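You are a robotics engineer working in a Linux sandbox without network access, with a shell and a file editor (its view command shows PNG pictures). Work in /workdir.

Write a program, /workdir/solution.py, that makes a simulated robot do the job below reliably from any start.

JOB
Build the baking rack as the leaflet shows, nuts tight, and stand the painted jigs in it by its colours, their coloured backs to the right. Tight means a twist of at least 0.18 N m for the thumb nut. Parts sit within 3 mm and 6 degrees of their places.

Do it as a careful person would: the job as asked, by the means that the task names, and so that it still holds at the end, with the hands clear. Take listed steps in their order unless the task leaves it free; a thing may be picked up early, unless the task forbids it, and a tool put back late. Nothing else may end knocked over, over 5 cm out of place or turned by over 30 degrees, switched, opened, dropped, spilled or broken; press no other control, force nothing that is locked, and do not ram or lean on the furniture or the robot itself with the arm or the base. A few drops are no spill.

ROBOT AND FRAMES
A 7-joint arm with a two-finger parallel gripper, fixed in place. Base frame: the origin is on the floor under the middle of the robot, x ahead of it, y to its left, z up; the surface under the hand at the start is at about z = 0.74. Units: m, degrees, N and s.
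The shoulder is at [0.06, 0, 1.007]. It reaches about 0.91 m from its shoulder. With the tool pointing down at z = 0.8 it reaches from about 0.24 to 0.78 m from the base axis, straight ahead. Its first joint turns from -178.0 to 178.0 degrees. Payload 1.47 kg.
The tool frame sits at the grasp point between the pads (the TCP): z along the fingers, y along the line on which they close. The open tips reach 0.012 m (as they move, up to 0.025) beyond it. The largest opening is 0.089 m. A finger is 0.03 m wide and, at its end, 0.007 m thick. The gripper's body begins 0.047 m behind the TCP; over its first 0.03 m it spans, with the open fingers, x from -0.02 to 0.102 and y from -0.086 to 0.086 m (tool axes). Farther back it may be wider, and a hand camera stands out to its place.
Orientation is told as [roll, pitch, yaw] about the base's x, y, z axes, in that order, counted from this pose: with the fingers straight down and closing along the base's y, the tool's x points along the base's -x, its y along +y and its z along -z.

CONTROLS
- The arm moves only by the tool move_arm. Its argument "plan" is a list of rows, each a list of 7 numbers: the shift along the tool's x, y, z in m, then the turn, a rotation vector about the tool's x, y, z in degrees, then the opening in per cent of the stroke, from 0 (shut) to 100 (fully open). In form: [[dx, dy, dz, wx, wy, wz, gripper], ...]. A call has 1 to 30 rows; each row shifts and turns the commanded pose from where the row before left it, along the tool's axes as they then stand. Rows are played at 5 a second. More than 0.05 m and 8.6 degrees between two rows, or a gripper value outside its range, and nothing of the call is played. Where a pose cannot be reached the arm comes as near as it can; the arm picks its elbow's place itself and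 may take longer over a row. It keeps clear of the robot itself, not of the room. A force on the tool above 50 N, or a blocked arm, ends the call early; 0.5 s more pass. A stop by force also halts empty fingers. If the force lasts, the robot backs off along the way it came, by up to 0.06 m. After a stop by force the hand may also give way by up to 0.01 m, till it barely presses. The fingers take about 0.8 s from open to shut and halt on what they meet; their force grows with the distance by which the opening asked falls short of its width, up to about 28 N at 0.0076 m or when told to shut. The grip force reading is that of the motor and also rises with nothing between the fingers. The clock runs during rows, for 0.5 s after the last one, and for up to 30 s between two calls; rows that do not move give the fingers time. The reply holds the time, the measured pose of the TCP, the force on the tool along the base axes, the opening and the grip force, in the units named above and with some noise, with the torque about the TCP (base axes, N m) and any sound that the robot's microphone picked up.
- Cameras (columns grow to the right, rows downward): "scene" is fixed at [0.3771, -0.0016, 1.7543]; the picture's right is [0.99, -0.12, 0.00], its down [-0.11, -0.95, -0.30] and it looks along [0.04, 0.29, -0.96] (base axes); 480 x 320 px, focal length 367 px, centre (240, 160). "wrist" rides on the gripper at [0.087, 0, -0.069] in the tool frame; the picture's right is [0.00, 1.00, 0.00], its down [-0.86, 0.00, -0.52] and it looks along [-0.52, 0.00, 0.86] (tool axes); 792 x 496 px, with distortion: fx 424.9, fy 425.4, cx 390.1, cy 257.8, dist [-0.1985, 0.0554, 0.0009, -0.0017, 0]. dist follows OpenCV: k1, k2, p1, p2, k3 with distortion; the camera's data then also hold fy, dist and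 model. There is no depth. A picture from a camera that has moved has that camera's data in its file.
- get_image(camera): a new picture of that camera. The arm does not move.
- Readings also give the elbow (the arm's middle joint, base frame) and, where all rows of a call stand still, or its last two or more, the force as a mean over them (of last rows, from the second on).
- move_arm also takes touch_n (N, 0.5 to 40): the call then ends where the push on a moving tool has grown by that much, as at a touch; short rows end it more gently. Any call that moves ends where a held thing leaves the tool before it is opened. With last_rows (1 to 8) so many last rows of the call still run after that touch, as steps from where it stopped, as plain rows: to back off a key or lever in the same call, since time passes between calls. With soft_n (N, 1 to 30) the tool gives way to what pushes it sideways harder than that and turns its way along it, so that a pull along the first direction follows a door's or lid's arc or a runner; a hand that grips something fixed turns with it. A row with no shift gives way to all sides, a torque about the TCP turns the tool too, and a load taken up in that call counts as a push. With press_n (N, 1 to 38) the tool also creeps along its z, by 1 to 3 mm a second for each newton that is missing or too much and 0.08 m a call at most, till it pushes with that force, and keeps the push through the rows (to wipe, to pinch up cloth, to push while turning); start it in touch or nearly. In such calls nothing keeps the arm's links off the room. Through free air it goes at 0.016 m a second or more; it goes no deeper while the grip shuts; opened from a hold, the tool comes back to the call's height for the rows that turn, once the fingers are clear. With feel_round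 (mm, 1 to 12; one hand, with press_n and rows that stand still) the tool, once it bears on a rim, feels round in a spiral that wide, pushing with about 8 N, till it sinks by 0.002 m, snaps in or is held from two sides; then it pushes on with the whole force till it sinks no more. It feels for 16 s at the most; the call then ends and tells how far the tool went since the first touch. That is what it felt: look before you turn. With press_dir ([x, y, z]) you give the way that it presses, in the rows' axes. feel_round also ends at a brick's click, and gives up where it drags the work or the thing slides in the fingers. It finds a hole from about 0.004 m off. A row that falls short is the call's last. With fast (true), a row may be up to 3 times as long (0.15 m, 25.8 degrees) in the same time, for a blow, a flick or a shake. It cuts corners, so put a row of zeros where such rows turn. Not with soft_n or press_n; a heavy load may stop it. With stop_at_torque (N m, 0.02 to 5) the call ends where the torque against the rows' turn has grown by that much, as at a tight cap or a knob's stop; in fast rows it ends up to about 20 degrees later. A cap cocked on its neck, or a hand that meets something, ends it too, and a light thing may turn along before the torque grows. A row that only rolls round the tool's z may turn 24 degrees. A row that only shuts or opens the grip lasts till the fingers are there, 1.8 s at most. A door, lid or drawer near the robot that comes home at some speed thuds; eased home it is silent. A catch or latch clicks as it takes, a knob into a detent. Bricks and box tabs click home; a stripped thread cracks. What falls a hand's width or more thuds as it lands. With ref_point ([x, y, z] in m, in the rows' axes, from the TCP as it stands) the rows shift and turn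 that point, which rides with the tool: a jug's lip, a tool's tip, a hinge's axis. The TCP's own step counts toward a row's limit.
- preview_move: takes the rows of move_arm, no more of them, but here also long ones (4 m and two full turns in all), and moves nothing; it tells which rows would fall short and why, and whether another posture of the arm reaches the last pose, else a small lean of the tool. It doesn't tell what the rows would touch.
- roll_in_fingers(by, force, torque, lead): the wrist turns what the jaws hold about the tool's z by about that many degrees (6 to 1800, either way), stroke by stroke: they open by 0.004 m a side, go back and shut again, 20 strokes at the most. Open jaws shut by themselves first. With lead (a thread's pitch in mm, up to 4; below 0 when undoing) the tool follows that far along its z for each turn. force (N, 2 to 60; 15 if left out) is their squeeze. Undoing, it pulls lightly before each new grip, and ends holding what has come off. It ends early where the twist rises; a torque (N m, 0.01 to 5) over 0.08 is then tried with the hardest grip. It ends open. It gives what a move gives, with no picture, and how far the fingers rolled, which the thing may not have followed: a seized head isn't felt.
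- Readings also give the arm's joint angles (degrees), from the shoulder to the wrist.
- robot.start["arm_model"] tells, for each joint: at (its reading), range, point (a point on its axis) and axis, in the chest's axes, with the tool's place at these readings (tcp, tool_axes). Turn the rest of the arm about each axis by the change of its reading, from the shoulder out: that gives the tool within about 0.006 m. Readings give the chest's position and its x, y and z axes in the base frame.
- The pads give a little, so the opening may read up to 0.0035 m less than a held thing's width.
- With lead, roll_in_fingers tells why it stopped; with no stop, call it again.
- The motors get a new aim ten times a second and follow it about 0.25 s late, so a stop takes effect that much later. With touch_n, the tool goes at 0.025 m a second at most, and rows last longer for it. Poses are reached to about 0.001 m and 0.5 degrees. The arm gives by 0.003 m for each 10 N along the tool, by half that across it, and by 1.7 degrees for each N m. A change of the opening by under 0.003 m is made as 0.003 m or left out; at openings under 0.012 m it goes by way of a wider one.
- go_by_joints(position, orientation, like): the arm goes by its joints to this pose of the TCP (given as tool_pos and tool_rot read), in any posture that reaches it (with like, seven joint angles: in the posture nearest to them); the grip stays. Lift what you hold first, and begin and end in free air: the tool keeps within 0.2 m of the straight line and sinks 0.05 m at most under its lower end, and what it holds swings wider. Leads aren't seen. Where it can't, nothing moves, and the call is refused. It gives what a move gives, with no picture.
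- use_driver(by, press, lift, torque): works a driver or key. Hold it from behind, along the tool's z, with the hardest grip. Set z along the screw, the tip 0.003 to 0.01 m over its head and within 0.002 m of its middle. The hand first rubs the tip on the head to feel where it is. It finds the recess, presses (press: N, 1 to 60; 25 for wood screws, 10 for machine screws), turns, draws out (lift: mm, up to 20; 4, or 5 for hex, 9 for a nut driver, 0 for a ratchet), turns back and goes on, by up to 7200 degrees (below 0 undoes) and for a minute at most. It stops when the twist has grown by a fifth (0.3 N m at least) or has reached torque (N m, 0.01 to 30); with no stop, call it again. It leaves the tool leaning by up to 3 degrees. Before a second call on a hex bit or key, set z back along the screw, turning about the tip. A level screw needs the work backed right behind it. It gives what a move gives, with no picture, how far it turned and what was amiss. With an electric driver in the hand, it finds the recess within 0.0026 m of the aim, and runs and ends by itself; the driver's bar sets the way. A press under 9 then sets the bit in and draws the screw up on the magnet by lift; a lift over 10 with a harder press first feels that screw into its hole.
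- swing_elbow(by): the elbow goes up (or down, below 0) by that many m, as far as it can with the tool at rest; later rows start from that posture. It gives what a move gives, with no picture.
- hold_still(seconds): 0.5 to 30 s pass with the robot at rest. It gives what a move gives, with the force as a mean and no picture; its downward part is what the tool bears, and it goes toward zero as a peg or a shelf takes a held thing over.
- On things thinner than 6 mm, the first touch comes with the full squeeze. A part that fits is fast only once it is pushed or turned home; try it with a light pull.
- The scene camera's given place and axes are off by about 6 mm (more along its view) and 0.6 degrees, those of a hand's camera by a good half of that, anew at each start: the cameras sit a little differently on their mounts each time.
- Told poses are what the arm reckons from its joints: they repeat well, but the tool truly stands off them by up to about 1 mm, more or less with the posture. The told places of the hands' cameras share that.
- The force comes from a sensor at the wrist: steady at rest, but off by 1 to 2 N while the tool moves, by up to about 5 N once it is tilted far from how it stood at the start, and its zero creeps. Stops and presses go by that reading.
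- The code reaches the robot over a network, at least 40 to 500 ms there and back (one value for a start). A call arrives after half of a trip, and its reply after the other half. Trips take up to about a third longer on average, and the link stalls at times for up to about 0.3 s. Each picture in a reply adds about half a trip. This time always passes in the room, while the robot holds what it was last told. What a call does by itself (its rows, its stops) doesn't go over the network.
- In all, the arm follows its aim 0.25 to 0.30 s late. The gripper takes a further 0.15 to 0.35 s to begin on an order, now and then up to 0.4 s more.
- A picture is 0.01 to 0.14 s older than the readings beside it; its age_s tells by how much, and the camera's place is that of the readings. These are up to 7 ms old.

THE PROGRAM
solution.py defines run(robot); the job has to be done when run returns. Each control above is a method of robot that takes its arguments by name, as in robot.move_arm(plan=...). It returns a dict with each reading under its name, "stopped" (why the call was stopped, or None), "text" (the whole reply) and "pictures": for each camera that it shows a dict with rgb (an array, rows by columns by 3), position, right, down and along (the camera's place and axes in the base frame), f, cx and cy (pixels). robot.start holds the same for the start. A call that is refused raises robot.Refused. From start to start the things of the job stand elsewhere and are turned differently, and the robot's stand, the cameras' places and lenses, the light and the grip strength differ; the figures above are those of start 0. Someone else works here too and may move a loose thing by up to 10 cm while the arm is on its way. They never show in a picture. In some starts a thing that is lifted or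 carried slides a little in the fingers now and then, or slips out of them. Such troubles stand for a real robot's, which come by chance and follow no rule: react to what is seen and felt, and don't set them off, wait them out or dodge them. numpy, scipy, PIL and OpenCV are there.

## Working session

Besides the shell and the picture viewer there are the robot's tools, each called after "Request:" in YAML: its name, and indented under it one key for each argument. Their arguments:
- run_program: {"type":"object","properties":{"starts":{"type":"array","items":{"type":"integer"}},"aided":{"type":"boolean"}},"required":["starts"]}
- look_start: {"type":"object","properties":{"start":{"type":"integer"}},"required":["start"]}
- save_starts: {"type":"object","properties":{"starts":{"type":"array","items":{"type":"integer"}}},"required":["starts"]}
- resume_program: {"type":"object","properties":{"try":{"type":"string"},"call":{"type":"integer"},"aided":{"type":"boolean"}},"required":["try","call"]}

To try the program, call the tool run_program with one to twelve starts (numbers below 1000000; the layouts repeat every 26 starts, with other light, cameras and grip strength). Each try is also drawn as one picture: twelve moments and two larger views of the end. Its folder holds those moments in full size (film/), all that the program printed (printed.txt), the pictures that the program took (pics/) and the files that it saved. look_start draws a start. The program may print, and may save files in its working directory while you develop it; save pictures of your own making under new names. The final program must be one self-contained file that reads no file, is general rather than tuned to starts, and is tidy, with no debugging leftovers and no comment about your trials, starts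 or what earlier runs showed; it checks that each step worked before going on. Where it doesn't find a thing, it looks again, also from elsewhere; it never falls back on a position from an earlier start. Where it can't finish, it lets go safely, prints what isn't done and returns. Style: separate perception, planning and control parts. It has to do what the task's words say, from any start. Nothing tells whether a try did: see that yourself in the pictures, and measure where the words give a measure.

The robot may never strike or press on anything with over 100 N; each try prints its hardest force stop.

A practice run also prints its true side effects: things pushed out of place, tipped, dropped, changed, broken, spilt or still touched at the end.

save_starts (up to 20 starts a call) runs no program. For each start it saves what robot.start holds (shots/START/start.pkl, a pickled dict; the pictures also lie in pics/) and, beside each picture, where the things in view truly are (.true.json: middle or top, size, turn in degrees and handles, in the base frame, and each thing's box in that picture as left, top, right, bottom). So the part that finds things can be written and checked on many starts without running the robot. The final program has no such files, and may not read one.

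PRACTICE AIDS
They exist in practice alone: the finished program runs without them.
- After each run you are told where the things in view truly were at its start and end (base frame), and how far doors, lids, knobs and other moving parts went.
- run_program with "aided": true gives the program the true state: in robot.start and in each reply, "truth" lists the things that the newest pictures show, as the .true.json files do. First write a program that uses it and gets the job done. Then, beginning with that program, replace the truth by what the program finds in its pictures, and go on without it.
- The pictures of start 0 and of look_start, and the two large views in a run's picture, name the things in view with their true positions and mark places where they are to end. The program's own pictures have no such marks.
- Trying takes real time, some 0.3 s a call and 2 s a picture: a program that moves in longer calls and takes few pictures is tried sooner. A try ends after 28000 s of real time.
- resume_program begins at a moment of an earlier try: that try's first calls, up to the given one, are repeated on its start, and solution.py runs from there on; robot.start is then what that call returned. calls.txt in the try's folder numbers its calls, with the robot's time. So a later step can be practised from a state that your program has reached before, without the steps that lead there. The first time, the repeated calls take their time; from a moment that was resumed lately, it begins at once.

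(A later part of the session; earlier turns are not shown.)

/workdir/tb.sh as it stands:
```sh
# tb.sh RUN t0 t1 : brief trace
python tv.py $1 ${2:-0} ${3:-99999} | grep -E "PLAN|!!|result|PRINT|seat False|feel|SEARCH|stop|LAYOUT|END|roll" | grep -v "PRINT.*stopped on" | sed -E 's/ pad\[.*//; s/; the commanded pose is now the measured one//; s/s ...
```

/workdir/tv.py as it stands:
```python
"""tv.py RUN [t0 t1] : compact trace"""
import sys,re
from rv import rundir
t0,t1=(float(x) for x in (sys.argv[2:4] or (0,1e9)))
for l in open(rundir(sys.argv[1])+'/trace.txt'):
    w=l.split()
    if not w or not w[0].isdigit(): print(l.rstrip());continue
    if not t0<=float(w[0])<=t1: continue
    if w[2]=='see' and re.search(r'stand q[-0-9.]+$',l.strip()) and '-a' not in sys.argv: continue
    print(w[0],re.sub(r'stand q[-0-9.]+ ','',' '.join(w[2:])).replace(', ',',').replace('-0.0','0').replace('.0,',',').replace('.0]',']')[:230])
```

Request:
run_program:
  starts: [132,136,137,138,141,142,145,149,150,152,153,155]
  aided: true

```text
start 132: the program ran to its end; ended at 2225 s after 859 calls; force stops 0; side effects: none; picture: runs/023_start132/film.png
truly, at the start (base frame, m): baking stand middle [0.517, 0.271, 0.779], turned -43.0 degrees; slotted bar middle [0.4, 0.172, 0.754], turned -42.0 degrees; short spacer middle [0.689, 0.217, 0.747], turned 138.0 degrees; short spacer middle [0.629, 0.158, 0.764], turned 24.0 degrees; slotted bar middle [0.433, 0.221, 0.754], turned -44.0 degrees; long spacer middle [0.776, 0.17, 0.765], turned -14.0 degrees; long spacer middle [0.792, 0.13, 0.765], turned -83.0 degrees; blue bait fish jig middle [0.371, 0.415, 0.784], turned -45.0 degrees; bronze bait fish jig middle [0.275, 0.381, 0.784], turned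 -45.0 degrees; pink bait fish jig middle [0.449, 0.428, 0.745], turned -3.0 degrees; bronze bait fish jig middle [0.308, 0.413, 0.784], turned -45.0 degrees; blue bait fish jig middle [0.223, 0.279, 0.745], turned 22.0 degrees; bronze bait fish jig middle [0.428, 0.502, 0.745], turned 11.0 degrees; green bait fish jig middle [0.339, 0.382, 0.784], turned -45.0 degrees; pink bait fish jig middle [0.185, 0.324, 0.745], turned 179.0 degrees; green bait fish jig middle [0.322, 0.473, 0.745], turned 152.0 degrees
truly, at the end (base frame, m): baking stand middle [0.517, 0.271, 0.779], turned -43.0 degrees; slotted bar middle [0.541, 0.297, 0.794], turned -43.0 degrees; slotted bar middle [0.491, 0.244, 0.768], turned -43.0 degrees; long spacer middle [0.464, 0.368, 0.773], turned 23.0 degrees; long spacer middle [0.618, 0.225, 0.773], turned -100.0 degrees; blue bait fish jig middle [0.589, 0.253, 0.822], turned -43.0 degrees; bronze bait fish jig middle [0.539, 0.201, 0.796], turned -44.0 degrees; pink bait fish jig middle [0.485, 0.249, 0.796], turned -43.0 degrees; bronze bait fish jig middle [0.509, 0.327, 0.822], turned -43.0 degrees; blue bait fish jig middle [0.483, 0.351, 0.822], turned -43.0 degrees; bronze bait fish jig middle [0.434, 0.299, 0.796], turned -43.0 degrees; green bait fish jig middle [0.512, 0.225, 0.796], turned -44.0 degrees; pink bait fish jig middle [0.536, 0.302, 0.822], turned -43.0 degrees; green bait fish jig middle [0.46, 0.275, 0.796], turned -42.0 degrees; bronze bait fish jig middle [0.563, 0.279, 0.822], turned -44.0 degrees; thumb nut middle [0.619, 0.225, 0.815], turned -127.0 degrees
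cpu 152 pics 207 undone 0

start 136: the program ran to its end; ended at 2053 s after 815 calls; force stops 0; side effects: none; picture: runs/023_start136/film.png
truly, at the start (base frame, m): baking stand middle [0.592, 0.316, 0.779], turned 137.0 degrees; slotted bar middle [0.443, 0.154, 0.754], turned -63.0 degrees; short spacer middle [0.769, 0.233, 0.752], turned -20.0 degrees; short spacer middle [0.523, 0.238, 0.752], turned -124.0 degrees; slotted bar middle [0.505, 0.195, 0.754], turned -45.0 degrees; long spacer middle [0.722, 0.095, 0.777], turned 139.0 degrees; long spacer middle [0.663, 0.171, 0.765], turned -33.0 degrees; blue bait fish jig middle [0.442, 0.415, 0.785], turned -45.0 degrees; bronze bait fish jig middle [0.346, 0.381, 0.784], turned -45.0 degrees; pink bait fish jig middle [0.548, 0.459, 0.754], turned 13.0 degrees; bronze bait fish jig middle [0.379, 0.413, 0.784], turned -45.0 degrees; blue bait fish jig middle [0.345, 0.317, 0.785], turned -45.0 degrees; bronze bait fish jig middle [0.515, 0.576, 0.745], turned -63.0 degrees; green bait fish jig middle [0.41, 0.382, 0.785], turned -45.0 degrees; pink bait fish jig middle [0.274, 0.365, 0.745], turned 160.0 degrees; green bait fish jig middle [0.411, 0.446, 0.784], turned -45.0 degrees
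truly, at the end (base frame, m): baking stand middle [0.592, 0.316, 0.779], turned 137.0 degrees; slotted bar middle [0.616, 0.342, 0.768], turned -43.0 degrees; short spacer middle [0.538, 0.414, 0.76], turned -6.0 degrees; slotted bar middle [0.567, 0.29, 0.794], turned -43.0 degrees; blue bait fish jig middle [0.625, 0.235, 0.822], turned 137.0 degrees; bronze bait fish jig middle [0.547, 0.31, 0.822], turned 137.0 degrees; pink bait fish jig middle [0.573, 0.285, 0.822], turned 137.0 degrees; bronze bait fish jig middle [0.599, 0.26, 0.822], turned 135.0 degrees; blue bait fish jig middle [0.519, 0.333, 0.822], turned 137.0 degrees; bronze bait fish jig middle [0.674, 0.289, 0.796], turned 136.0 degrees; green bait fish jig middle [0.648, 0.313, 0.796], turned 134.0 degrees; pink bait fish jig middle [0.622, 0.338, 0.796], turned 137.0 degrees; green bait fish jig middle [0.595, 0.362, 0.796], turned 137.0 degrees; bronze bait fish jig middle [0.568, 0.386, 0.796], turned 133.0 degrees; thumb nut middle [0.489, 0.361, 0.815], turned 153.0 degrees; thumb nut middle [0.538, 0.414, 0.789], turned -169.0 degrees
cpu 151 pics 198 undone 0

start 137: the program ran to its end; ended at 3503 s after 1373 calls; force stops 0; side effects: none; picture: runs/023_start137/film.png
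truly, at the start (base frame, m): baking stand middle [0.626, 0.392, 0.779], turned -45.0 degrees; slotted bar middle [0.443, 0.25, 0.754], turned -47.0 degrees; short spacer middle [0.696, 0.445, 0.752], turned 165.0 degrees; short spacer middle [0.862, 0.22, 0.752], turned 113.0 degrees; slotted bar middle [0.492, 0.301, 0.754], turned -37.0 degrees; long spacer middle [0.643, 0.1, 0.765], turned 31.0 degrees; long spacer middle [0.793, 0.252, 0.777], turned 42.0 degrees; blue bait fish jig middle [0.478, 0.521, 0.784], turned -45.0 degrees; bronze bait fish jig middle [0.333, 0.522, 0.745], turned 89.0 degrees; pink bait fish jig middle [0.51, 0.553, 0.784], turned -45.0 degrees; bronze bait fish jig middle [0.414, 0.519, 0.784], turned -45.0 degrees; blue bait fish jig middle [0.331, 0.352, 0.745], turned -43.0 degrees; bronze bait fish jig middle [0.491, 0.651, 0.745], turned -37.0 degrees; green bait fish jig middle [0.445, 0.488, 0.784], turned -45.0 degrees; pink bait fish jig middle [0.307, 0.443, 0.745], turned 1.0 degrees; green bait fish jig middle [0.403, 0.553, 0.745], turned -25.0 degrees
truly, at the end (base frame, m): baking stand middle [0.598, 0.367, 0.779], turned -57.0 degrees; slotted bar middle [0.628, 0.387, 0.794], turned 123.0 degrees; short spacer middle [0.51, 0.436, 0.76], turned 152.0 degrees; slotted bar middle [0.568, 0.346, 0.768], turned -57.0 degrees; long spacer middle [0.687, 0.298, 0.773], turned 59.0 degrees; long spacer middle [0.571, 0.475, 0.773], turned 76.0 degrees; blue bait fish jig middle [0.584, 0.453, 0.822], turned -57.0 degrees; bronze bait fish jig middle [0.603, 0.292, 0.796], turned -57.0 degrees; pink bait fish jig middle [0.623, 0.393, 0.822], turned -56.0 degrees; bronze bait fish jig middle [0.604, 0.423, 0.822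], turned -57.0 degrees; blue bait fish jig middle [0.662, 0.332, 0.822], turned -57.0 degrees; bronze bait fish jig middle [0.523, 0.411, 0.796], turned -57.0 degrees; green bait fish jig middle [0.545, 0.383, 0.796], turned -57.0 degrees; pink bait fish jig middle [0.38, 0.423, 0.784], turned -42.0 degrees; green bait fish jig middle [0.583, 0.322, 0.796], turned -54.0 degrees; bronze bait fish jig middle [0.642, 0.363, 0.822], turned -57.0 degrees
TIME
cpu 313 pics 307 undone 1

start 138: the program ran to its end; ended at 2397 s after 915 calls; force stops 0; side effects: none; picture: runs/023_start138/film.png
truly, at the start (base frame, m): baking stand middle [0.661, 0.286, 0.779], turned -45.0 degrees; slotted bar middle [0.552, 0.159, 0.754], turned -46.0 degrees; short spacer middle [0.532, 0.092, 0.752], turned -48.0 degrees; short spacer middle [0.911, 0.19, 0.752], turned 82.0 degrees; slotted bar middle [0.593, 0.194, 0.754], turned -42.0 degrees; long spacer middle [0.772, 0.308, 0.765], turned -70.0 degrees; long spacer middle [0.874, 0.061, 0.765], turned -34.0 degrees; blue bait fish jig middle [0.513, 0.415, 0.784], turned -45.0 degrees; bronze bait fish jig middle [0.417, 0.381, 0.784], turned -45.0 degrees; pink bait fish jig middle [0.587, 0.448, 0.745], turned 37.0 degrees; bronze bait fish jig middle [0.43, 0.445, 0.745], turned -59.0 degrees; blue bait fish jig middle [0.367, 0.27, 0.745], turned -133.0 degrees; bronze bait fish jig middle [0.483, 0.529, 0.745], turned 127.0 degrees; green bait fish jig middle [0.48, 0.382, 0.784], turned -45.0 degrees; pink bait fish jig middle [0.347, 0.398, 0.745], turned 71.0 degrees; green bait fish jig middle [0.482, 0.446, 0.784], turned -45.0 degrees
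truly, at the end (base frame, m): baking stand middle [0.627, 0.273, 0.779], turned -54.0 degrees; slotted bar middle [0.655, 0.294, 0.794], turned -54.0 degrees; short spacer middle [0.536, 0.338, 0.76], turned 46.0 degrees; slotted bar middle [0.597, 0.252, 0.768], turned -54.0 degrees; long spacer middle [0.595, 0.38, 0.773], turned -76.0 degrees; long spacer middle [0.719, 0.209, 0.773], turned 1.0 degrees; blue bait fish jig middle [0.694, 0.243, 0.822], turned -54.0 degrees; bronze bait fish jig middle [0.63, 0.33, 0.822], turned -54.0 degrees; pink bait fish jig middle [0.651, 0.301, 0.822], turned -53.0 degrees; bronze bait fish jig middle [0.636, 0.2, 0.796], turned -52.0 degrees; blue bait fish jig middle [0.609, 0.359, 0.822], turned -53.0 degrees; bronze bait fish jig middle [0.551, 0.317, 0.796], turned -54.0 degrees; green bait fish jig middle [0.615, 0.23, 0.796], turned -54.0 degrees; pink bait fish jig middle [0.593, 0.258, 0.796], turned -54.0 degrees; green bait fish jig middle [0.57, 0.287, 0.796], turned -55.0 degrees; bronze bait fish jig middle [0.672, 0.272, 0.822], turned -58.0 degrees
cpu 149 pics 212 undone 0

start 141: the program ran to its end; ended at 1024 s after 522 calls; force stops 0; side effects: none; picture: runs/023_start141/film.png
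truly, at the start (base frame, m): baking stand middle [0.571, 0.399, 0.779], turned -43.0 degrees; slotted bar middle [0.424, 0.276, 0.754], turned -41.0 degrees; short spacer middle [0.753, 0.129, 0.752], turned 87.0 degrees; short spacer middle [0.544, 0.182, 0.752], turned 59.0 degrees; slotted bar middle [0.47, 0.301, 0.754], turned -45.0 degrees; long spacer middle [0.588, 0.038, 0.765], turned -110.0 degrees; long spacer middle [0.47, 0.163, 0.765], turned -130.0 degrees; blue bait fish jig middle [0.407, 0.521, 0.784], turned -45.0 degrees; bronze bait fish jig middle [0.288, 0.518, 0.745], turned 127.0 degrees; pink bait fish jig middle [0.472, 0.574, 0.745], turned 52.0 degrees; bronze bait fish jig middle [0.343, 0.519, 0.784], turned -45.0 degrees; blue bait fish jig middle [0.256, 0.377, 0.745], turned 58.0 degrees; bronze bait fish jig middle [0.358, 0.604, 0.745], turned 135.0 degrees; green bait fish jig middle [0.374, 0.488, 0.784], turned -45.0 degrees; pink bait fish jig middle [0.225, 0.41, 0.745], turned -114.0 degrees; green bait fish jig middle [0.332, 0.561, 0.745], turned -65.0 degrees
truly, at the end (base frame, m): baking stand middle [0.57, 0.397, 0.779], turned -44.0 degrees; slotted bar middle [0.545, 0.372, 0.78], turned -44.0 degrees; short spacer middle [0.469, 0.445, 0.76], turned 23.0 degrees; slotted bar middle [0.561, 0.379, 0.757], turned -38.0 degrees; long spacer middle [0.671, 0.35, 0.773], turned -86.0 degrees; long spacer middle [0.519, 0.497, 0.773], turned -21.0 degrees; blue bait fish jig middle [0.407, 0.521, 0.784], turned -45.0 degrees; bronze bait fish jig middle [0.288, 0.518, 0.745], turned 127.0 degrees; pink bait fish jig middle [0.468, 0.613, 0.745], turned -154.0 degrees; bronze bait fish jig middle [0.343, 0.519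, 0.784], turned -45.0 degrees; bronze bait fish jig middle [0.358, 0.604, 0.745], turned 135.0 degrees; green bait fish jig middle [0.374, 0.488, 0.784], turned -45.0 degrees; green bait fish jig middle [0.332, 0.561, 0.745], turned -65.0 degrees; bronze bait fish jig middle [0.439, 0.209, 0.745], turned 29.0 degrees; thumb nut middle [0.523, 0.121, 0.747], turned -40.0 degrees; thumb nut middle [0.541, 0.08, 0.747], turned 33.0 degrees
cpu 145 pics 190 undone 16

start 142: the program ran to its end; ended at 2999 s after 1287 calls; force stops 0; side effects: none; picture: runs/023_start142/film.png
truly, at the start (base frame, m): baking stand middle [0.547, 0.309, 0.779], turned -45.0 degrees; slotted bar middle [0.391, 0.153, 0.754], turned -40.0 degrees; short spacer middle [0.579, 0.418, 0.752], turned 50.0 degrees; short spacer middle [0.792, 0.196, 0.747], turned -46.0 degrees; slotted bar middle [0.463, 0.25, 0.754], turned -49.0 degrees; long spacer middle [0.723, 0.272, 0.765], turned 34.0 degrees; long spacer middle [0.482, 0.161, 0.765], turned -5.0 degrees; blue bait fish jig middle [0.452, 0.426, 0.745], turned -29.0 degrees; bronze bait fish jig middle [0.311, 0.416, 0.784], turned -45.0 degrees; pink bait fish jig middle [0.498, 0.491, 0.745], turned -116.0 degrees; bronze bait fish jig middle [0.303, 0.478, 0.746], turned 104.0 degrees; blue bait fish jig middle [0.262, 0.306, 0.745], turned -179.0 degrees; bronze bait fish jig middle [0.491, 0.554, 0.746], turned -6.0 degrees; green bait fish jig middle [0.374, 0.418, 0.784], turned -45.0 degrees; pink bait fish jig middle [0.233, 0.407, 0.745], turned 11.0 degrees; green bait fish jig middle [0.347, 0.506, 0.745], turned -67.0 degrees
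truly, at the end (base frame, m): baking stand middle [0.546, 0.308, 0.779], turned -45.0 degrees; slotted bar middle [0.572, 0.334, 0.794], turned -45.0 degrees; short spacer middle [0.445, 0.357, 0.76], turned -99.0 degrees; short spacer middle [0.596, 0.207, 0.76], turned -115.0 degrees; slotted bar middle [0.52, 0.283, 0.768], turned -45.0 degrees; long spacer middle [0.646, 0.259, 0.773], turned 100.0 degrees; long spacer middle [0.497, 0.408, 0.773], turned 55.0 degrees; blue bait fish jig middle [0.617, 0.287, 0.822], turned -47.0 degrees; bronze bait fish jig middle [0.541, 0.364, 0.822], turned -45.0 degrees; pink bait fish jig middle [0.515, 0.288, 0.796], turned -49.0 degrees; bronze bait fish jig middle [0.566, 0.237, 0.796], turned -46.0 degrees; blue bait fish jig middle [0.517, 0.391, 0.822], turned -48.0 degrees; bronze bait fish jig middle [0.463, 0.339, 0.796], turned -48.0 degrees; green bait fish jig middle [0.539, 0.261, 0.796], turned -46.0 degrees; pink bait fish jig middle [0.566, 0.338, 0.822], turned -46.0 degrees; green bait fish jig middle [0.488, 0.312, 0.796], turned -46.0 degrees
cpu 329 pics 300 undone 0

start 145: the program ran to its end; ended at 1815 s after 1134 calls; force stops 0; side effects: none; picture: runs/023_start145/film.png
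truly, at the start (base frame, m): baking stand middle [0.476, 0.329, 0.779], turned -44.0 degrees; slotted bar middle [0.309, 0.192, 0.754], turned -46.0 degrees; short spacer middle [0.394, 0.066, 0.752], turned -151.0 degrees; short spacer middle [0.516, -0.006, 0.752], turned 135.0 degrees; slotted bar middle [0.407, 0.233, 0.754], turned -51.0 degrees; long spacer middle [0.445, 0.013, 0.765], turned 59.0 degrees; long spacer middle [0.461, 0.083, 0.765], turned 102.0 degrees; blue bait fish jig middle [0.336, 0.45, 0.784], turned -45.0 degrees; bronze bait fish jig middle [0.209, 0.436, 0.745], turned -55.0 degrees; pink bait fish jig middle [0.377, 0.534, 0.745], turned 58.0 degrees; bronze bait fish jig middle [0.237, 0.449, 0.747], turned -33.0 degrees; bronze bait fish jig middle [0.338, 0.514, 0.784], turned -45.0 degrees; green bait fish jig middle [0.304, 0.418, 0.784], turned -45.0 degrees; pink bait fish jig middle [0.157, 0.305, 0.745], turned 95.0 degrees; green bait fish jig middle [0.273, 0.507, 0.745], turned -53.0 degrees; bronze bait fish jig middle [0.271, 0.385, 0.784], turned -45.0 degrees
truly, at the end (base frame, m): baking stand middle [0.476, 0.33, 0.779], turned -44.0 degrees; slotted bar middle [0.346, 0.221, 0.749], turned -90.0 degrees; short spacer middle [0.375, 0.376, 0.76], turned -112.0 degrees; slotted bar middle [0.451, 0.304, 0.768], turned -44.0 degrees; long spacer middle [0.578, 0.283, 0.773], turned 69.0 degrees; long spacer middle [0.424, 0.429, 0.773], turned 177.0 degrees; blue bait fish jig middle [0.336, 0.45, 0.785], turned -45.0 degrees; bronze bait fish jig middle [0.209, 0.436, 0.745], turned -54.0 degrees; pink bait fish jig middle [0.377, 0.534, 0.745], turned 58.0 degrees; bronze bait fish jig middle [0.237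, 0.449, 0.747], turned -33.0 degrees; blue bait fish jig middle [0.289, 0.324, 0.745], turned -31.0 degrees; bronze bait fish jig middle [0.338, 0.514, 0.785], turned -45.0 degrees; green bait fish jig middle [0.304, 0.418, 0.785], turned -45.0 degrees; pink bait fish jig middle [0.157, 0.305, 0.745], turned 95.0 degrees; green bait fish jig middle [0.273, 0.507, 0.745], turned -53.0 degrees; bronze bait fish jig middle [0.271, 0.385, 0.785], turned -45.0 degrees
cpu 299 pics 406 undone 15

start 149: the program ran to its end; ended at 2723 s after 1050 calls; force stops 0; side effects: none; picture: runs/023_start149/film.png
truly, at the start (base frame, m): baking stand middle [0.619, 0.372, 0.779], turned -42.0 degrees; slotted bar middle [0.424, 0.194, 0.754], turned 146.0 degrees; short spacer middle [0.815, 0.177, 0.752], turned -48.0 degrees; short spacer middle [0.699, 0.226, 0.764], turned 103.0 degrees; slotted bar middle [0.49, 0.247, 0.754], turned -42.0 degrees; long spacer middle [0.772, 0.302, 0.747], turned -47.0 degrees; long spacer middle [0.563, 0.095, 0.747], turned 136.0 degrees; blue bait fish jig middle [0.442, 0.486, 0.785], turned -45.0 degrees; bronze bait fish jig middle [0.347, 0.453, 0.784], turned -45.0 degrees; pink bait fish jig middle [0.518, 0.544, 0.745], turned -172.0 degrees; bronze bait fish jig middle [0.337, 0.515, 0.745], turned 158.0 degrees; blue bait fish jig middle [0.383, 0.364, 0.745], turned 134.0 degrees; bronze bait fish jig middle [0.489, 0.622, 0.745], turned 130.0 degrees; green bait fish jig middle [0.472, 0.427, 0.745], turned 18.0 degrees; pink bait fish jig middle [0.208, 0.365, 0.743], turned -51.0 degrees; green bait fish jig middle [0.411, 0.517, 0.785], turned -45.0 degrees
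truly, at the end (base frame, m): baking stand middle [0.59, 0.358, 0.779], turned -50.0 degrees; slotted bar middle [0.617, 0.381, 0.794], turned 130.0 degrees; short spacer middle [0.494, 0.416, 0.76], turned 137.0 degrees; short spacer middle [0.63, 0.253, 0.76], turned 63.0 degrees; slotted bar middle [0.561, 0.335, 0.768], turned -50.0 degrees; long spacer middle [0.685, 0.3, 0.773], turned 107.0 degrees; long spacer middle [0.55, 0.462, 0.773], turned 127.0 degrees; blue bait fish jig middle [0.566, 0.442, 0.822], turned -51.0 degrees; bronze bait fish jig middle [0.59, 0.415, 0.822], turned -51.0 degrees; pink bait fish jig middle [0.557, 0.341, 0.796], turned -50.0 degrees; bronze bait fish jig middle [0.601, 0.284, 0.796], turned -51.0 degrees; blue bait fish jig middle [0.658, 0.332, 0.822], turned -50.0 degrees; bronze bait fish jig middle [0.51, 0.396, 0.796], turned -51.0 degrees; green bait fish jig middle [0.58, 0.313, 0.796], turned -48.0 degrees; pink bait fish jig middle [0.612, 0.387, 0.822], turned -54.0 degrees; green bait fish jig middle [0.535, 0.37, 0.796], turned -50.0 degrees
cpu 201 pics 248 undone 0

start 150: the program ran to its end; ended at 2294 s after 914 calls; force stops 0; side effects: none; picture: runs/023_start150/film.png
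truly, at the start (base frame, m): baking stand middle [0.618, 0.325, 0.779], turned -41.0 degrees; slotted bar middle [0.448, 0.218, 0.754], turned -44.0 degrees; short spacer middle [0.614, 0.008, 0.752], turned -30.0 degrees; short spacer middle [0.849, 0.123, 0.752], turned 140.0 degrees; slotted bar middle [0.537, 0.262, 0.754], turned -48.0 degrees; long spacer middle [0.696, 0.385, 0.765], turned 66.0 degrees; long spacer middle [0.845, 0.213, 0.765], turned 121.0 degrees; blue bait fish jig middle [0.478, 0.45, 0.784], turned -45.0 degrees; bronze bait fish jig middle [0.381, 0.416, 0.784], turned -45.0 degrees; pink bait fish jig middle [0.528, 0.528, 0.745], turned -108.0 degrees; bronze bait fish jig middle [0.407, 0.462, 0.775], turned 58.0 degrees; blue bait fish jig middle [0.38, 0.353, 0.784], turned -45.0 degrees; bronze bait fish jig middle [0.559, 0.633, 0.745], turned 133.0 degrees; green bait fish jig middle [0.445, 0.418, 0.784], turned -45.0 degrees; pink bait fish jig middle [0.29, 0.4, 0.745], turned -78.0 degrees; green bait fish jig middle [0.396, 0.503, 0.745], turned 143.0 degrees
truly, at the end (base frame, m): baking stand middle [0.595, 0.312, 0.779], turned -41.0 degrees; slotted bar middle [0.618, 0.339, 0.794], turned -41.0 degrees; short spacer middle [0.492, 0.355, 0.76], turned 26.0 degrees; short spacer middle [0.652, 0.216, 0.76], turned 175.0 degrees; slotted bar middle [0.57, 0.285, 0.768], turned -41.0 degrees; long spacer middle [0.54, 0.41, 0.773], turned 130.0 degrees; long spacer middle [0.699, 0.27, 0.773], turned 116.0 degrees; blue bait fish jig middle [0.667, 0.297, 0.822], turned -42.0 degrees; bronze bait fish jig middle [0.586, 0.369, 0.822], turned -42.0 degrees; pink bait fish jig middle [0.565, 0.29, 0.796], turned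 -43.0 degrees; bronze bait fish jig middle [0.619, 0.243, 0.796], turned -40.0 degrees; blue bait fish jig middle [0.559, 0.392, 0.822], turned -42.0 degrees; bronze bait fish jig middle [0.511, 0.338, 0.796], turned -40.0 degrees; green bait fish jig middle [0.593, 0.267, 0.796], turned -42.0 degrees; pink bait fish jig middle [0.613, 0.345, 0.822], turned -42.0 degrees; green bait fish jig middle [0.537, 0.313, 0.796], turned -40.0 degrees
cpu 152 pics 213 undone 0

start 152: the program ran to its end; ended at 2497 s after 1104 calls; force stops 0; side effects: none; picture: runs/023_start152/film.png
truly, at the start (base frame, m): baking stand middle [0.277, 0.52, 0.779], turned -3.0 degrees; slotted bar middle [0.31, 0.279, 0.754], turned -10.0 degrees; short spacer middle [0.605, 0.547, 0.752], turned 171.0 degrees; slotted bar middle [0.251, 0.418, 0.754], turned -2.0 degrees; long spacer middle [0.519, 0.439, 0.777], turned 55.0 degrees; long spacer middle [0.338, 0.339, 0.765], turned -175.0 degrees; blue bait fish jig middle [0.126, 0.506, 0.745], turned -10.0 degrees; bronze bait fish jig middle [0.005, 0.441, 0.775], turned 108.0 degrees; pink bait fish jig middle [0.068, 0.559, 0.775], turned 69.0 degrees; bronze bait fish jig middle [-0.009, 0.446, 0.745], turned -157.0 degrees; blue bait fish jig middle [0.132, 0.341, 0.745], turned -20.0 degrees; bronze bait fish jig middle [0.026, 0.629, 0.745], turned -95.0 degrees; green bait fish jig middle [0.07, 0.46, 0.784], turned 0.0 degrees; pink bait fish jig middle [0.011, 0.309, 0.745], turned 159.0 degrees; green bait fish jig middle [0.011, 0.532, 0.775], turned 50.0 degrees; bronze bait fish jig middle [0.07, 0.414, 0.784], turned 0.0 degrees
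truly, at the end (base frame, m): baking stand middle [0.276, 0.52, 0.779], turned -3.0 degrees; slotted bar middle [0.278, 0.555, 0.794], turned -3.0 degrees; slotted bar middle [0.274, 0.483, 0.768], turned -3.0 degrees; long spacer middle [0.384, 0.549, 0.773], turned 61.0 degrees; long spacer middle [0.173, 0.561, 0.773], turned -176.0 degrees; blue bait fish jig middle [0.198, 0.559, 0.822], turned -6.0 degrees; bronze bait fish jig middle [0.338, 0.48, 0.796], turned -4.0 degrees; pink bait fish jig middle [0.266, 0.482, 0.796], turned -4.0 degrees; bronze bait fish jig middle [0.194, 0.488, 0.796], turned -3.0 degrees; blue bait fish jig middle [0.342, 0.551, 0.822], turned -2.0 degrees; bronze bait fish jig middle [0.234, 0.559, 0.822], turned -3.0 degrees; green bait fish jig middle [0.302, 0.48, 0.796], turned -4.0 degrees; pink bait fish jig middle [0.27, 0.555, 0.822], turned -4.0 degrees; green bait fish jig middle [0.23, 0.486, 0.796], turned -4.0 degrees; bronze bait fish jig middle [0.306, 0.552, 0.822], turned -4.0 degrees; thumb nut middle [0.173, 0.562, 0.815], turned -37.0 degrees
cpu 214 pics 262 undone 0

start 153: the program ran to its end; ended at 3084 s after 1188 calls; force stops 0; side effects: none; picture: runs/023_start153/film.png
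truly, at the start (base frame, m): baking stand middle [0.59, 0.357, 0.779], turned -45.0 degrees; slotted bar middle [0.447, 0.244, 0.754], turned -42.0 degrees; short spacer middle [0.622, 0.197, 0.752], turned 165.0 degrees; short spacer middle [0.722, 0.199, 0.764], turned -162.0 degrees; slotted bar middle [0.505, 0.266, 0.754], turned -45.0 degrees; long spacer middle [0.68, 0.248, 0.751], turned -131.0 degrees; long spacer middle [0.746, 0.269, 0.777], turned 4.0 degrees; blue bait fish jig middle [0.442, 0.486, 0.784], turned -45.0 degrees; bronze bait fish jig middle [0.308, 0.488, 0.745], turned 171.0 degrees; pink bait fish jig middle [0.548, 0.53, 0.745], turned -136.0 degrees; bronze bait fish jig middle [0.353, 0.536, 0.745], turned 160.0 degrees; blue bait fish jig middle [0.345, 0.388, 0.784], turned -45.0 degrees; bronze bait fish jig middle [0.43, 0.637, 0.743], turned 105.0 degrees; green bait fish jig middle [0.41, 0.453, 0.784], turned -45.0 degrees; pink bait fish jig middle [0.309, 0.369, 0.745], turned 55.0 degrees; green bait fish jig middle [0.411, 0.517, 0.784], turned -45.0 degrees
truly, at the end (base frame, m): baking stand middle [0.582, 0.355, 0.779], turned -46.0 degrees; slotted bar middle [0.608, 0.38, 0.794], turned -46.0 degrees; slotted bar middle [0.555, 0.329, 0.768], turned -46.0 degrees; long spacer middle [0.682, 0.304, 0.773], turned -98.0 degrees; long spacer middle [0.534, 0.455, 0.773], turned -24.0 degrees; blue bait fish jig middle [0.653, 0.334, 0.822], turned -46.0 degrees; bronze bait fish jig middle [0.578, 0.411, 0.822], turned -45.0 degrees; pink bait fish jig middle [0.603, 0.386, 0.822], turned -46.0 degrees; bronze bait fish jig middle [0.601, 0.284, 0.796], turned -46.0 degrees; blue bait fish jig middle [0.552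, 0.437, 0.822], turned -46.0 degrees; bronze bait fish jig middle [0.5, 0.387, 0.796], turned -46.0 degrees; green bait fish jig middle [0.574, 0.308, 0.796], turned -46.0 degrees; pink bait fish jig middle [0.551, 0.336, 0.796], turned -45.0 degrees; green bait fish jig middle [0.525, 0.361, 0.796], turned -47.0 degrees; bronze bait fish jig middle [0.628, 0.36, 0.822], turned -46.0 degrees; thumb nut middle [0.482, 0.405, 0.789], turned 105.0 degrees
cpu 235 pics 292 undone 0

start 155: the program ran to its end; ended at 2318 s after 853 calls; force stops 0; side effects: none; picture: runs/023_start155/film.png
truly, at the start (base frame, m): baking stand middle [0.538, 0.37, 0.779], turned -53.0 degrees; slotted bar middle [0.391, 0.229, 0.754], turned -46.0 degrees; short spacer middle [0.402, 0.16, 0.752], turned 155.0 degrees; short spacer middle [0.484, 0.267, 0.752], turned 18.0 degrees; slotted bar middle [0.442, 0.253, 0.754], turned -44.0 degrees; long spacer middle [0.554, 0.063, 0.765], turned -109.0 degrees; long spacer middle [0.578, 0.035, 0.765], turned -59.0 degrees; blue bait fish jig middle [0.372, 0.486, 0.784], turned -45.0 degrees; bronze bait fish jig middle [0.195, 0.463, 0.745], turned -162.0 degrees; pink bait fish jig middle [0.404, 0.518, 0.784], turned -45.0 degrees; bronze bait fish jig middle [0.308, 0.484, 0.784], turned -45.0 degrees; bronze bait fish jig middle [0.333, 0.565, 0.745], turned -34.0 degrees; green bait fish jig middle [0.339, 0.453, 0.784], turned -45.0 degrees; green bait fish jig middle [0.34, 0.517, 0.784], turned -45.0 degrees; bronze bait fish jig middle [0.306, 0.42, 0.784], turned -45.0 degrees; thumb nut middle [0.443, 0.081, 0.747], turned -170.0 degrees
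truly, at the end (base frame, m): baking stand middle [0.536, 0.368, 0.779], turned -53.0 degrees; slotted bar middle [0.564, 0.391, 0.794], turned 128.0 degrees; short spacer middle [0.443, 0.431, 0.76], turned 126.0 degrees; short spacer middle [0.571, 0.262, 0.76], turned -45.0 degrees; slotted bar middle [0.507, 0.346, 0.768], turned 128.0 degrees; long spacer middle [0.5, 0.475, 0.773], turned -61.0 degrees; long spacer middle [0.628, 0.307, 0.773], turned -76.0 degrees; blue bait fish jig middle [0.516, 0.454, 0.822], turned -53.0 degrees; bronze bait fish jig middle [0.546, 0.294, 0.796], turned -52.0 degrees; pink bait fish jig middle [0.561, 0.398, 0.822], turned -52.0 degrees; bronze bait fish jig middle [0.581, 0.369, 0.822], turned -53.0 degrees; blue bait fish jig middle [0.603, 0.34, 0.822], turned -51.0 degrees; bronze bait fish jig middle [0.46, 0.409, 0.796], turned -53.0 degrees; green bait fish jig middle [0.481, 0.381, 0.796], turned -52.0 degrees; pink bait fish jig middle [0.502, 0.351, 0.796], turned -54.0 degrees; green bait fish jig middle [0.524, 0.322, 0.796], turned -52.0 degrees
cpu 158 pics 202 undone 0
```

```bash
cd /workdir; tail -1 train4.log; cp -r src src_023; cp sol.py sol_023.py
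W=150 bash tb.sh 23_141
```

```text
done 330001.0 0.45397326
64 PLAN 4 rear left spacer :: bronze jig@[-157.6,-83.9,6.5] up05 q0.57 drag25/11.3
110 PLAN 4 rear left spacer :: bronze jig@[-138.5,-97.8,6.5] up01 q0.70 T1>5/10.2 (('edges',1),-90)
161 PLAN 4 rear left spacer :: pink jig@[-168.9,57.2,6.5] up00 q0.64 drag16/11.3
192 PLAN 4 rear left spacer :: pink jig@[-160.3,55.5,6.6] up06 q0.71 T12>10/10.6 (('edges',1),-105)
213 !! transfer Trouble the pink jig slipped out of the fingers
213 PRINT the pink jig slipped out of the fingers
226 PLAN 4 rear left spacer :: short spacer@[128.3,-176.2,12.2] up1.00 q0.82 F1>1/-0.1 ((8.5,-1),0)
277 result [-106.4,-35.7,19.5] q0.50 misfit 0.27
277 PLAN 3 rear left spacer :: long spacer@[87.4,-240.8,25.2] up1.00 q0.95 F1>1/-0.1 ((17,-1),0)
329 result [-106.2,36.7,32.5] q0.58 misfit 0.35
329 PLAN 2 rear right spacer :: short spacer@[316.2,-71.1,12.1] up1.00 q0.80 F1>1/-0.2 ((8.5,-1),0)
376 result [105.8,-36.4,19.5] q0.48 misfit 0.26
376 PLAN 1 rear right spacer :: long spacer@[259.7,-250.5,25.2] up1.00 q0.91 F15>15/0 ((17,-1),15)
430 result [105.5,35.9,32.5] q0.51 misfit 0.26
430 PLAN 2 rear bar :: bar@[-5.6,-141,0.5] up1.00 q0.65 F1>1/0.1 ((0,1),0)
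482 feel dz-0.7 None
482 seat False [4,1.3,19.8] [1,-0.1,2.4]
512 feel dz-0.9 None
512 seat False [3.4,2.4,18.9] [0.3,1.1,2.6]
543 feel dz-0.8 None
562 feel dz-0.6 None
573 result [0.2,-36,14] q-0.47 misfit 0.10
613 SEARCH lost 1
613 PLAN 2 rear bar :: bar@[-23.3,-190.5,0.7] up1.00 q0.94 F1>1/0.1 ((0,1),0)
636 stop move_arm the held thing left the tool
636 !! transfer Trouble the bar slipped out of the fingers
636 PRINT the bar slipped out of the fingers
647 PLAN 2 rear bar :: bar@[-23.9,-191.3,0.4] up1.00 q0.96 F1>1/0.1 ((0,1),0)
694 feel dz0.1 it sank and bears again,or is held from two sides
706 result [0.5,-34.2,14] q-0.15 misfit 1.15
744 SEARCH lost 2
744 PLAN 2 rear bar :: None
744 PRINT no move was found for: rear bar,front bar
788 SEARCH lost 2
829 SEARCH lost 2
829 PLAN 2 rear bar :: None
829 PRINT no move was found for: rear bar,front bar
865 SEARCH lost 2
907 SEARCH lost 2
907 PLAN 2 rear bar :: None
907 PRINT no move was found for: rear bar,front bar
944 SEARCH lost 2
984 SEARCH lost 2
984 PLAN 2 rear bar :: None
984 PRINT no move was found for: rear bar,front bar
1024 SEARCH lost 2
1024 PRINT Not done: rear bar,front bar,rear left nut,rear right nut,front left nut,front right nut,rear jig 1 (blue),rear jig 2 (bronze),rear jig 3 (
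1024 END
```

```bash
cd /workdir; W=150 bash tb.sh 23_145 | head -90
```

```text
52 PLAN 4 rear left spacer :: long spacer@[159.5,-189.2,24.8] up1.00 q0.80 F1>1/-0.2 ((17,-1),0)
111 feel dz-0.1 it sank and bears again,or is held from two sides
121 result [-106.1,36.1,32.5] q0.52 misfit 0.20
121 PLAN 3 rear right spacer :: short spacer@[122.7,-248.5,11.8] up1.00 q0.64 F15>15/-0.1 ((8.5,-1),-15)
165 result [-105.7,-36.1,19.5] q0.53 misfit 0.24
165 PLAN 2 rear right spacer :: long spacer@[196,-250.5,24.8] up1.00 q0.64 F1>1/-0.2 ((17,-1),0)
206 feel dz0.0 it sank and bears again,or is held from two sides
215 result [106.1,36.8,32.5] q0.63 misfit 0.37
215 PLAN 1 front right spacer :: short spacer@[261.7,-215.6,11.7] up1.00 q0.71 F1>1/-0.1 ((8.5,-1),0)
257 result [105.9,-36.6,19.5] q0.56 misfit 0.30
257 PLAN 2 rear bar :: bar@[16.8,-118.3,-0.2] up1.00 q0.90 F1>1/0.1 ((0,1),0)
297 result [0,-35.5,14.7] q0.60 misfit 0.52
297 PLAN 1 rear bar :: bar@[-25.9,-215.5,-0.4] up1.00 q0.83 F1>1/1.3 ((0,1),0)
318 stop go_by_joints the held thing left the tool
318 !! travel Trouble stopped on the way (the held thing left the tool)
355 SEARCH lost 0
355 PLAN 1 rear bar :: fallen bar@[-20.8,-187.6,-0.3] up1.00 q0.89 T1>1/2.3 ((0,-1),0)
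433 SEARCH lost 0
433 PLAN 1 rear bar :: fallen bar@[23.9,-169.5,0.1] up1.00 q0.82 roll/1.4
457 lower short 6.6 [-0.3,-0.2,0.2] roll
510 SEARCH lost 0
510 PLAN 1 rear bar :: fallen bar@[44.2,-154.9,0.1] up1.00 q0.89 T1>1/1.6 ((0,-1),0)
587 SEARCH lost 0
587 PLAN 1 rear bar :: fallen bar@[9.5,-169,-0.4] up1.00 q0.74 roll/1.5
612 lower short 8.5 [0.4,0.1,-2.6] roll
657 SEARCH lost 0
657 PLAN 1 rear bar :: fallen bar@[29,-154.2,0.1] up1.00 q0.74 T1>1/1.9 ((0,-1),0)
736 SEARCH lost 0
736 PLAN 1 rear bar :: fallen bar@[-3,-169.1,-0.1] up1.00 q0.84 roll/1.5
759 lower short 8.0 [0,-0.1,-0.3] roll
807 SEARCH lost 0
807 PLAN 1 rear bar :: fallen bar@[-0.4,-170,0.1] up1.00 q0.75 roll/1.5
831 lower short 6.9 [-0.1,-0.3,-0.1] roll
878 SEARCH lost 0
878 PLAN 1 rear bar :: fallen bar@[15.8,-162.8,0.4] up1.00 q0.92 T1>1/2.1 ((0,-1),0)
952 SEARCH lost 0
952 PLAN 1 rear bar :: fallen bar@[23.8,-198.9,-0.2] up1.00 q0.79 T1>1/2.2 ((0,-1),0)
1024 SEARCH lost 0
1024 PLAN 1 rear bar :: fallen bar@[31.7,-162.5,0] up1.00 q0.65 T1>1/2.0 ((0,-1),0)
1103 SEARCH lost 0
1103 PLAN 1 rear bar :: fallen bar@[-5,-168.4,-0.2] up1.00 q0.85 roll/1.5
1126 lower short 7.7 [1,0,-2.4] roll
1174 SEARCH lost 0
1174 PLAN 1 rear bar :: fallen bar@[16.6,-150.1,0.4] up1.00 q0.78 T1>1/1.8 ((0,-1),0)
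1253 SEARCH lost 0
1253 PLAN 1 rear bar :: fallen bar@[-18.4,-168.3,0.1] up1.00 q0.71 roll/1.5
1277 lower short 8.1 [0.9,0,-2.1] roll
1327 SEARCH lost 0
1327 PLAN 1 rear bar :: fallen bar@[6.9,-151.9,-0.1] up1.00 q0.93 T1>1/2.0 ((0,-1),0)
1401 SEARCH lost 0
1401 PLAN 1 rear bar :: fallen bar@[23.4,-198.3,-0.2] up1.00 q0.83 T1>1/2.2 ((0,-1),0)
1478 SEARCH lost 0
1478 PLAN 1 rear bar :: fallen bar@[31.4,-162.7,-0.3] up1.00 q0.74 T1>1/2.0 ((0,-1),0)
1550 SEARCH lost 0
1550 PLAN 1 rear bar :: fallen bar@[-4.9,-168.9,-0.9] up1.00 q0.86 roll/1.5
1572 lower short 9.2 [0.6,0.1,-2.1] roll
1620 SEARCH lost 0
1620 PLAN 1 rear bar :: fallen bar@[16.2,-156.5,0.2] up1.00 q0.76 T1>1/2.0 ((0,-1),0)
1699 SEARCH lost 0
1699 PLAN 1 rear bar :: fallen bar@[-4.5,-183.3,0.3] up1.00 q0.88 roll/1.4
1723 lower short 8.1 [-0.1,-0.4,0.2] roll
1768 SEARCH lost 0
1768 PLAN 1 rear bar :: fallen bar@[12.6,-162.4,1.1] up1.00 q0.93 T1>1/1.8 ((0,-1),0)
1815 PRINT Not done: rear bar,rear left nut,rear right nut,front left nut,front right nut,rear jig 1 (blue),rear jig 2 (bronze),rear jig 3 (pink),rear
1815 END
```

```bash
cd /workdir; python tv.py 23_141 425 760 | cut -c1-200; echo; awk '$1>440 && $1<575' runs/023_start141/moves.txt | cut -c1-170
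```

```text
430 result [105.5,35.9,32.5] q0.51 misfit 0.26
430 PLAN 2 rear bar :: bar@[-5.6,-141,0.5] up1.00 q0.65 F1>1/0.1 ((0,1),0) pad[0,12] open9
449 grip w17.9 f23
453 hold 63 [0,0,0] [0,0,0] q0.16
460 hold 64 [0,0,0] [0,0,0] q0.30
463 lower short 7.5 [0.4,-0.3,-1.9] onto_studs
482 feel dz-0.7 None
482 seat False [4,1.3,19.8] [1,-0.1,2.4]
484 hold 65 [0,0,0] [0,0,0] q0.17
490 hold 66 [0,0,0] [0,0,0] q0.27
494 lower short 6.8 [0.2,0.1,-1.7] onto_studs
512 feel dz-0.9 None
512 seat False [3.4,2.4,18.9] [0.3,1.1,2.6]
514 hold 67 [0,0,0] [0,0,0] q0.10
520 hold 68 [0,0,0] [0,0,0] q0.18
524 lower short 5.7 [0.5,0.2,-1.8] onto_studs
543 feel dz-0.8 None
544 lower short 17.4 [-0.4,-0.5,-0.6] onto_studs
562 feel dz-0.6 None
562 seat True [6.1,2.3,17.3] [-0.4,-0.4,0.9]
573 see [69,70] -bar
573 result [0.2,-36,14] q-0.47 misfit 0.10
613 see [71,82] ~bronze jig[-0.9,-0.4,-0.9]q0.41
613 SEARCH lost 1
613 PLAN 2 rear bar :: bar@[-23.3,-190.5,0.7] up1.00 q0.94 F1>1/0.1 ((0,1),0) pad[0,12] open9
633 grip w17.9 f23
636 stop move_arm stopped in row 1: the held thing left the tool; the commanded pose is now the measured one
636 !! transfer Trouble the bar slipped out of the fingers
636 PRINT the bar slipped out of the fingers
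647 see [85,87] +bar[-23.9,-191.3,0.4]q0.96
647 PLAN 2 rear bar :: bar@[-23.9,-191.3,0.4] up1.00 q0.96 F1>1/0.1 ((0,1),0) pad[0,12] open9
666 grip w17.9 f23
670 hold 90 [0,0,0] [0,0,0] q0.26
678 hold 91 [0,0,0] [0,0,0] q0.34
683 lower short 11.6 [0.2,0,-1.9] onto_studs
694 feel dz0.1 stopped in row 3: it sank and bears again,or is held from two sides; the commanded pose is now the measured one
694 seat True [-1.8,-0.5,12] [0.3,0.3,-1]
706 see [92,93] -bar ~stand[-1.4,-1.1,0]q0.61 ~long spacer[-1.7,-1.8,0]q0.51 ~short spacer[-2.1,-1.4,0]q0.48 ~bronze jig[0.3,0.4,1.6]q0.60
706 result [0.5,-34.2,14] q-0.15 misfit 1.15
744 see [94,105] ~bronze jig[-0.5,-0.4,-1.4]q0.77
744 SEARCH lost 2
744 PLAN 2 rear bar :: None
744 PRINT no move was found for: rear bar,front bar

443.1 move_arm 8 {'touch_n': 6} [0.0, 0.0, 107.8] [470.7, 299.3, 808.5] [0.5, -0.2, 0.3] w27.3  | 
445.7 move_arm 3 {'touch_n': 6} [0.0, -0.3, 31.0] [471.0, 299.1, 777.6] [0.1, -0.1, 0.1] w27.3  | 
447.2 move_arm 4 {'touch_n': 4} [0.0, 0.0, 6.0] [471.3, 299.5, 772.1] [0.2, -0.3, 0.3] w27.3  | 
448.8 move_arm 1 {} [0.0, 0.0, 0.0] [471.0, 299.3, 771.9] [-0.2, -0.4, 0.7] w17.9  | 
450.9 move_arm 7 {'touch_n': 12} [0.0, 0.0, -30.0] [470.7, 299.6, 801.7] [0.2, 0.0, -2.4] w17.9  | 
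452.7 move_arm 5 {} [0.0, 0.0, -115.1] [470.3, 299.5, 916.3] [0.3, -0.2, -2.8] w17.9  | 
454.9 go_by_joints 0 {}  [547.1, 371.2, 916.8] [0.2, 0.0, -2.4] w17.9  | 
459.6 move_arm 7 {'touch_n': 6} [0.0, 0.0, 97.4] [546.9, 371.0, 819.3] [0.4, -0.1, -2.0] w17.9  | 
461.6 move_arm 3 {'touch_n': 5} [-0.1, -0.2, 10.0] [547.2, 371.1, 809.5] [0.2, -0.2, -2.1] w17.9  | 
463.4 move_arm 6 {'touch_n': 5} [0.0, 0.0, 11.0] [547.8, 371.1, 805.8] [0.4, -0.3, -1.9] w17.9 stopped in row 5: the force on the tool changed by as much a | 
464.8 move_arm 3 {'press_n': 5} [0.0, 0.0, 0.0] [548.2, 371.3, 805.8] [0.0, -0.3, 3.5] w17.9  | 
481.7 move_arm 3 {'feel_round': 3, 'press_n': 5} [0.0, 0.0, 0.0] [551.3, 372.3, 805.1] [1.0, -0.1, 2.4] w17.9  | 
483.6 move_arm 5 {} [-0.2, 0.0, -111.8] [550.5, 372.6, 916.2] [0.1, -0.1, -2.5] w17.9  | 
485.3 go_by_joints 0 {}  [546.9, 371.7, 917.0] [0.4, 0.0, -2.2] w17.9  | 
490.0 move_arm 7 {'touch_n': 6} [0.0, 0.0, 97.4] [546.8, 371.4, 819.5] [0.1, 0.2, -1.9] w17.9  | 
492.0 move_arm 3 {'touch_n': 5} [0.3, -0.3, 10.0] [547.0, 371.7, 809.8] [0.2, 0.3, -2.0] w17.9  | 
493.9 move_arm 6 {'touch_n': 5} [0.0, 0.0, 11.0] [547.2, 371.3, 805.1] [0.2, 0.1, -1.7] w17.9 stopped in row 6: the force on the tool changed by as much a | 
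495.2 move_arm 3 {'press_n': 5} [0.0, 0.0, 0.0] [548.0, 372.1, 805.1] [0.5, 0.6, 3.6] w17.9  | 
512.2 move_arm 3 {'feel_round': 3, 'press_n': 5} [0.0, 0.0, 0.0] [550.6, 373.6, 804.2] [0.3, 1.1, 2.6] w17.9  | 
513.9 move_arm 5 {} [-0.2, 0.0, -112.7] [550.3, 372.8, 915.4] [0.5, -0.1, -2.0] w17.9  | 
515.6 go_by_joints 0 {}  [546.9, 370.8, 916.5] [0.2, 0.2, -2.1] w17.9  | 
520.3 move_arm 7 {'touch_n': 6} [0.0, 0.0, 97.4] [547.2, 371.3, 819.5] [0.1, 0.0, -1.9] w17.9  | 
522.3 move_arm 3 {'touch_n': 5} [0.3, -0.1, 10.0] [546.8, 370.8, 809.5] [0.5, -0.4, -1.9] w17.9  | 
524.3 move_arm 6 {'touch_n': 5} [0.0, 0.0, 11.0] [547.0, 370.8, 804.0] [0.5, 0.2, -1.8] w17.9 stopped in row 6: the force on the tool changed by as much a | 
525.6 move_arm 3 {'press_n': 5} [0.0, 0.0, 0.0] [547.5, 371.3, 804.0] [-0.7, -0.7, 2.8] w17.9  | 
542.6 move_arm 3 {'feel_round': 3, 'press_n': 5} [0.0, 0.0, 0.0] [549.9, 372.3, 803.2] [-0.8, -0.7, 2.9] w17.9  | 
543.7 move_arm 1 {'touch_n': 6} [0.0, 0.0, 5.4] [549.9, 372.1, 803.2] [-0.4, -0.5, -0.6] w17.9 stopped in row 1: the force on the tool changed by as much a | 
545.1 move_arm 3 {'press_n': 5} [0.0, 0.0, 0.0] [550.4, 372.7, 803.2] [-1.0, -1.2, 3.4] w17.9  | 
562.0 move_arm 3 {'feel_round': 3, 'press_n': 5} [0.0, 0.0, 0.0] [553.2, 373.5, 802.6] [-0.4, -0.4, 0.9] w17.9  | 
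563.4 move_arm 1 {} [0.0, 0.0, 0.0] [553.3, 374.0, 801.1] [0.6, 0.5, 0.2] w27.7  | 
564.9 move_arm 4 {} [0.1, 0.0, -30.0] [553.5, 373.7, 831.6] [0.2, 0.0, 0.1] w27.7  | 
566.5 move_arm 4 {} [0.1, 0.4, -76.7] [553.0, 373.4, 908.9] [0.0, 0.1, -0.2] w27.7  | 
568.4 move_arm 1 {} [0.0, 0.0, 0.0] [552.9, 373.4, 908.6] [0.3, -0.1, 0.0] w88.9  | 
569.8 go_by_joints 0 {}  [583.4, 351.3, 896.6] [0.3, -0.1, 0.2] w88.9  | 
573.0 go_by_joints 0 {}  [567.2, 408.2, 896.4] [0.3, -0.3, 0.3] w88.9  | 
```

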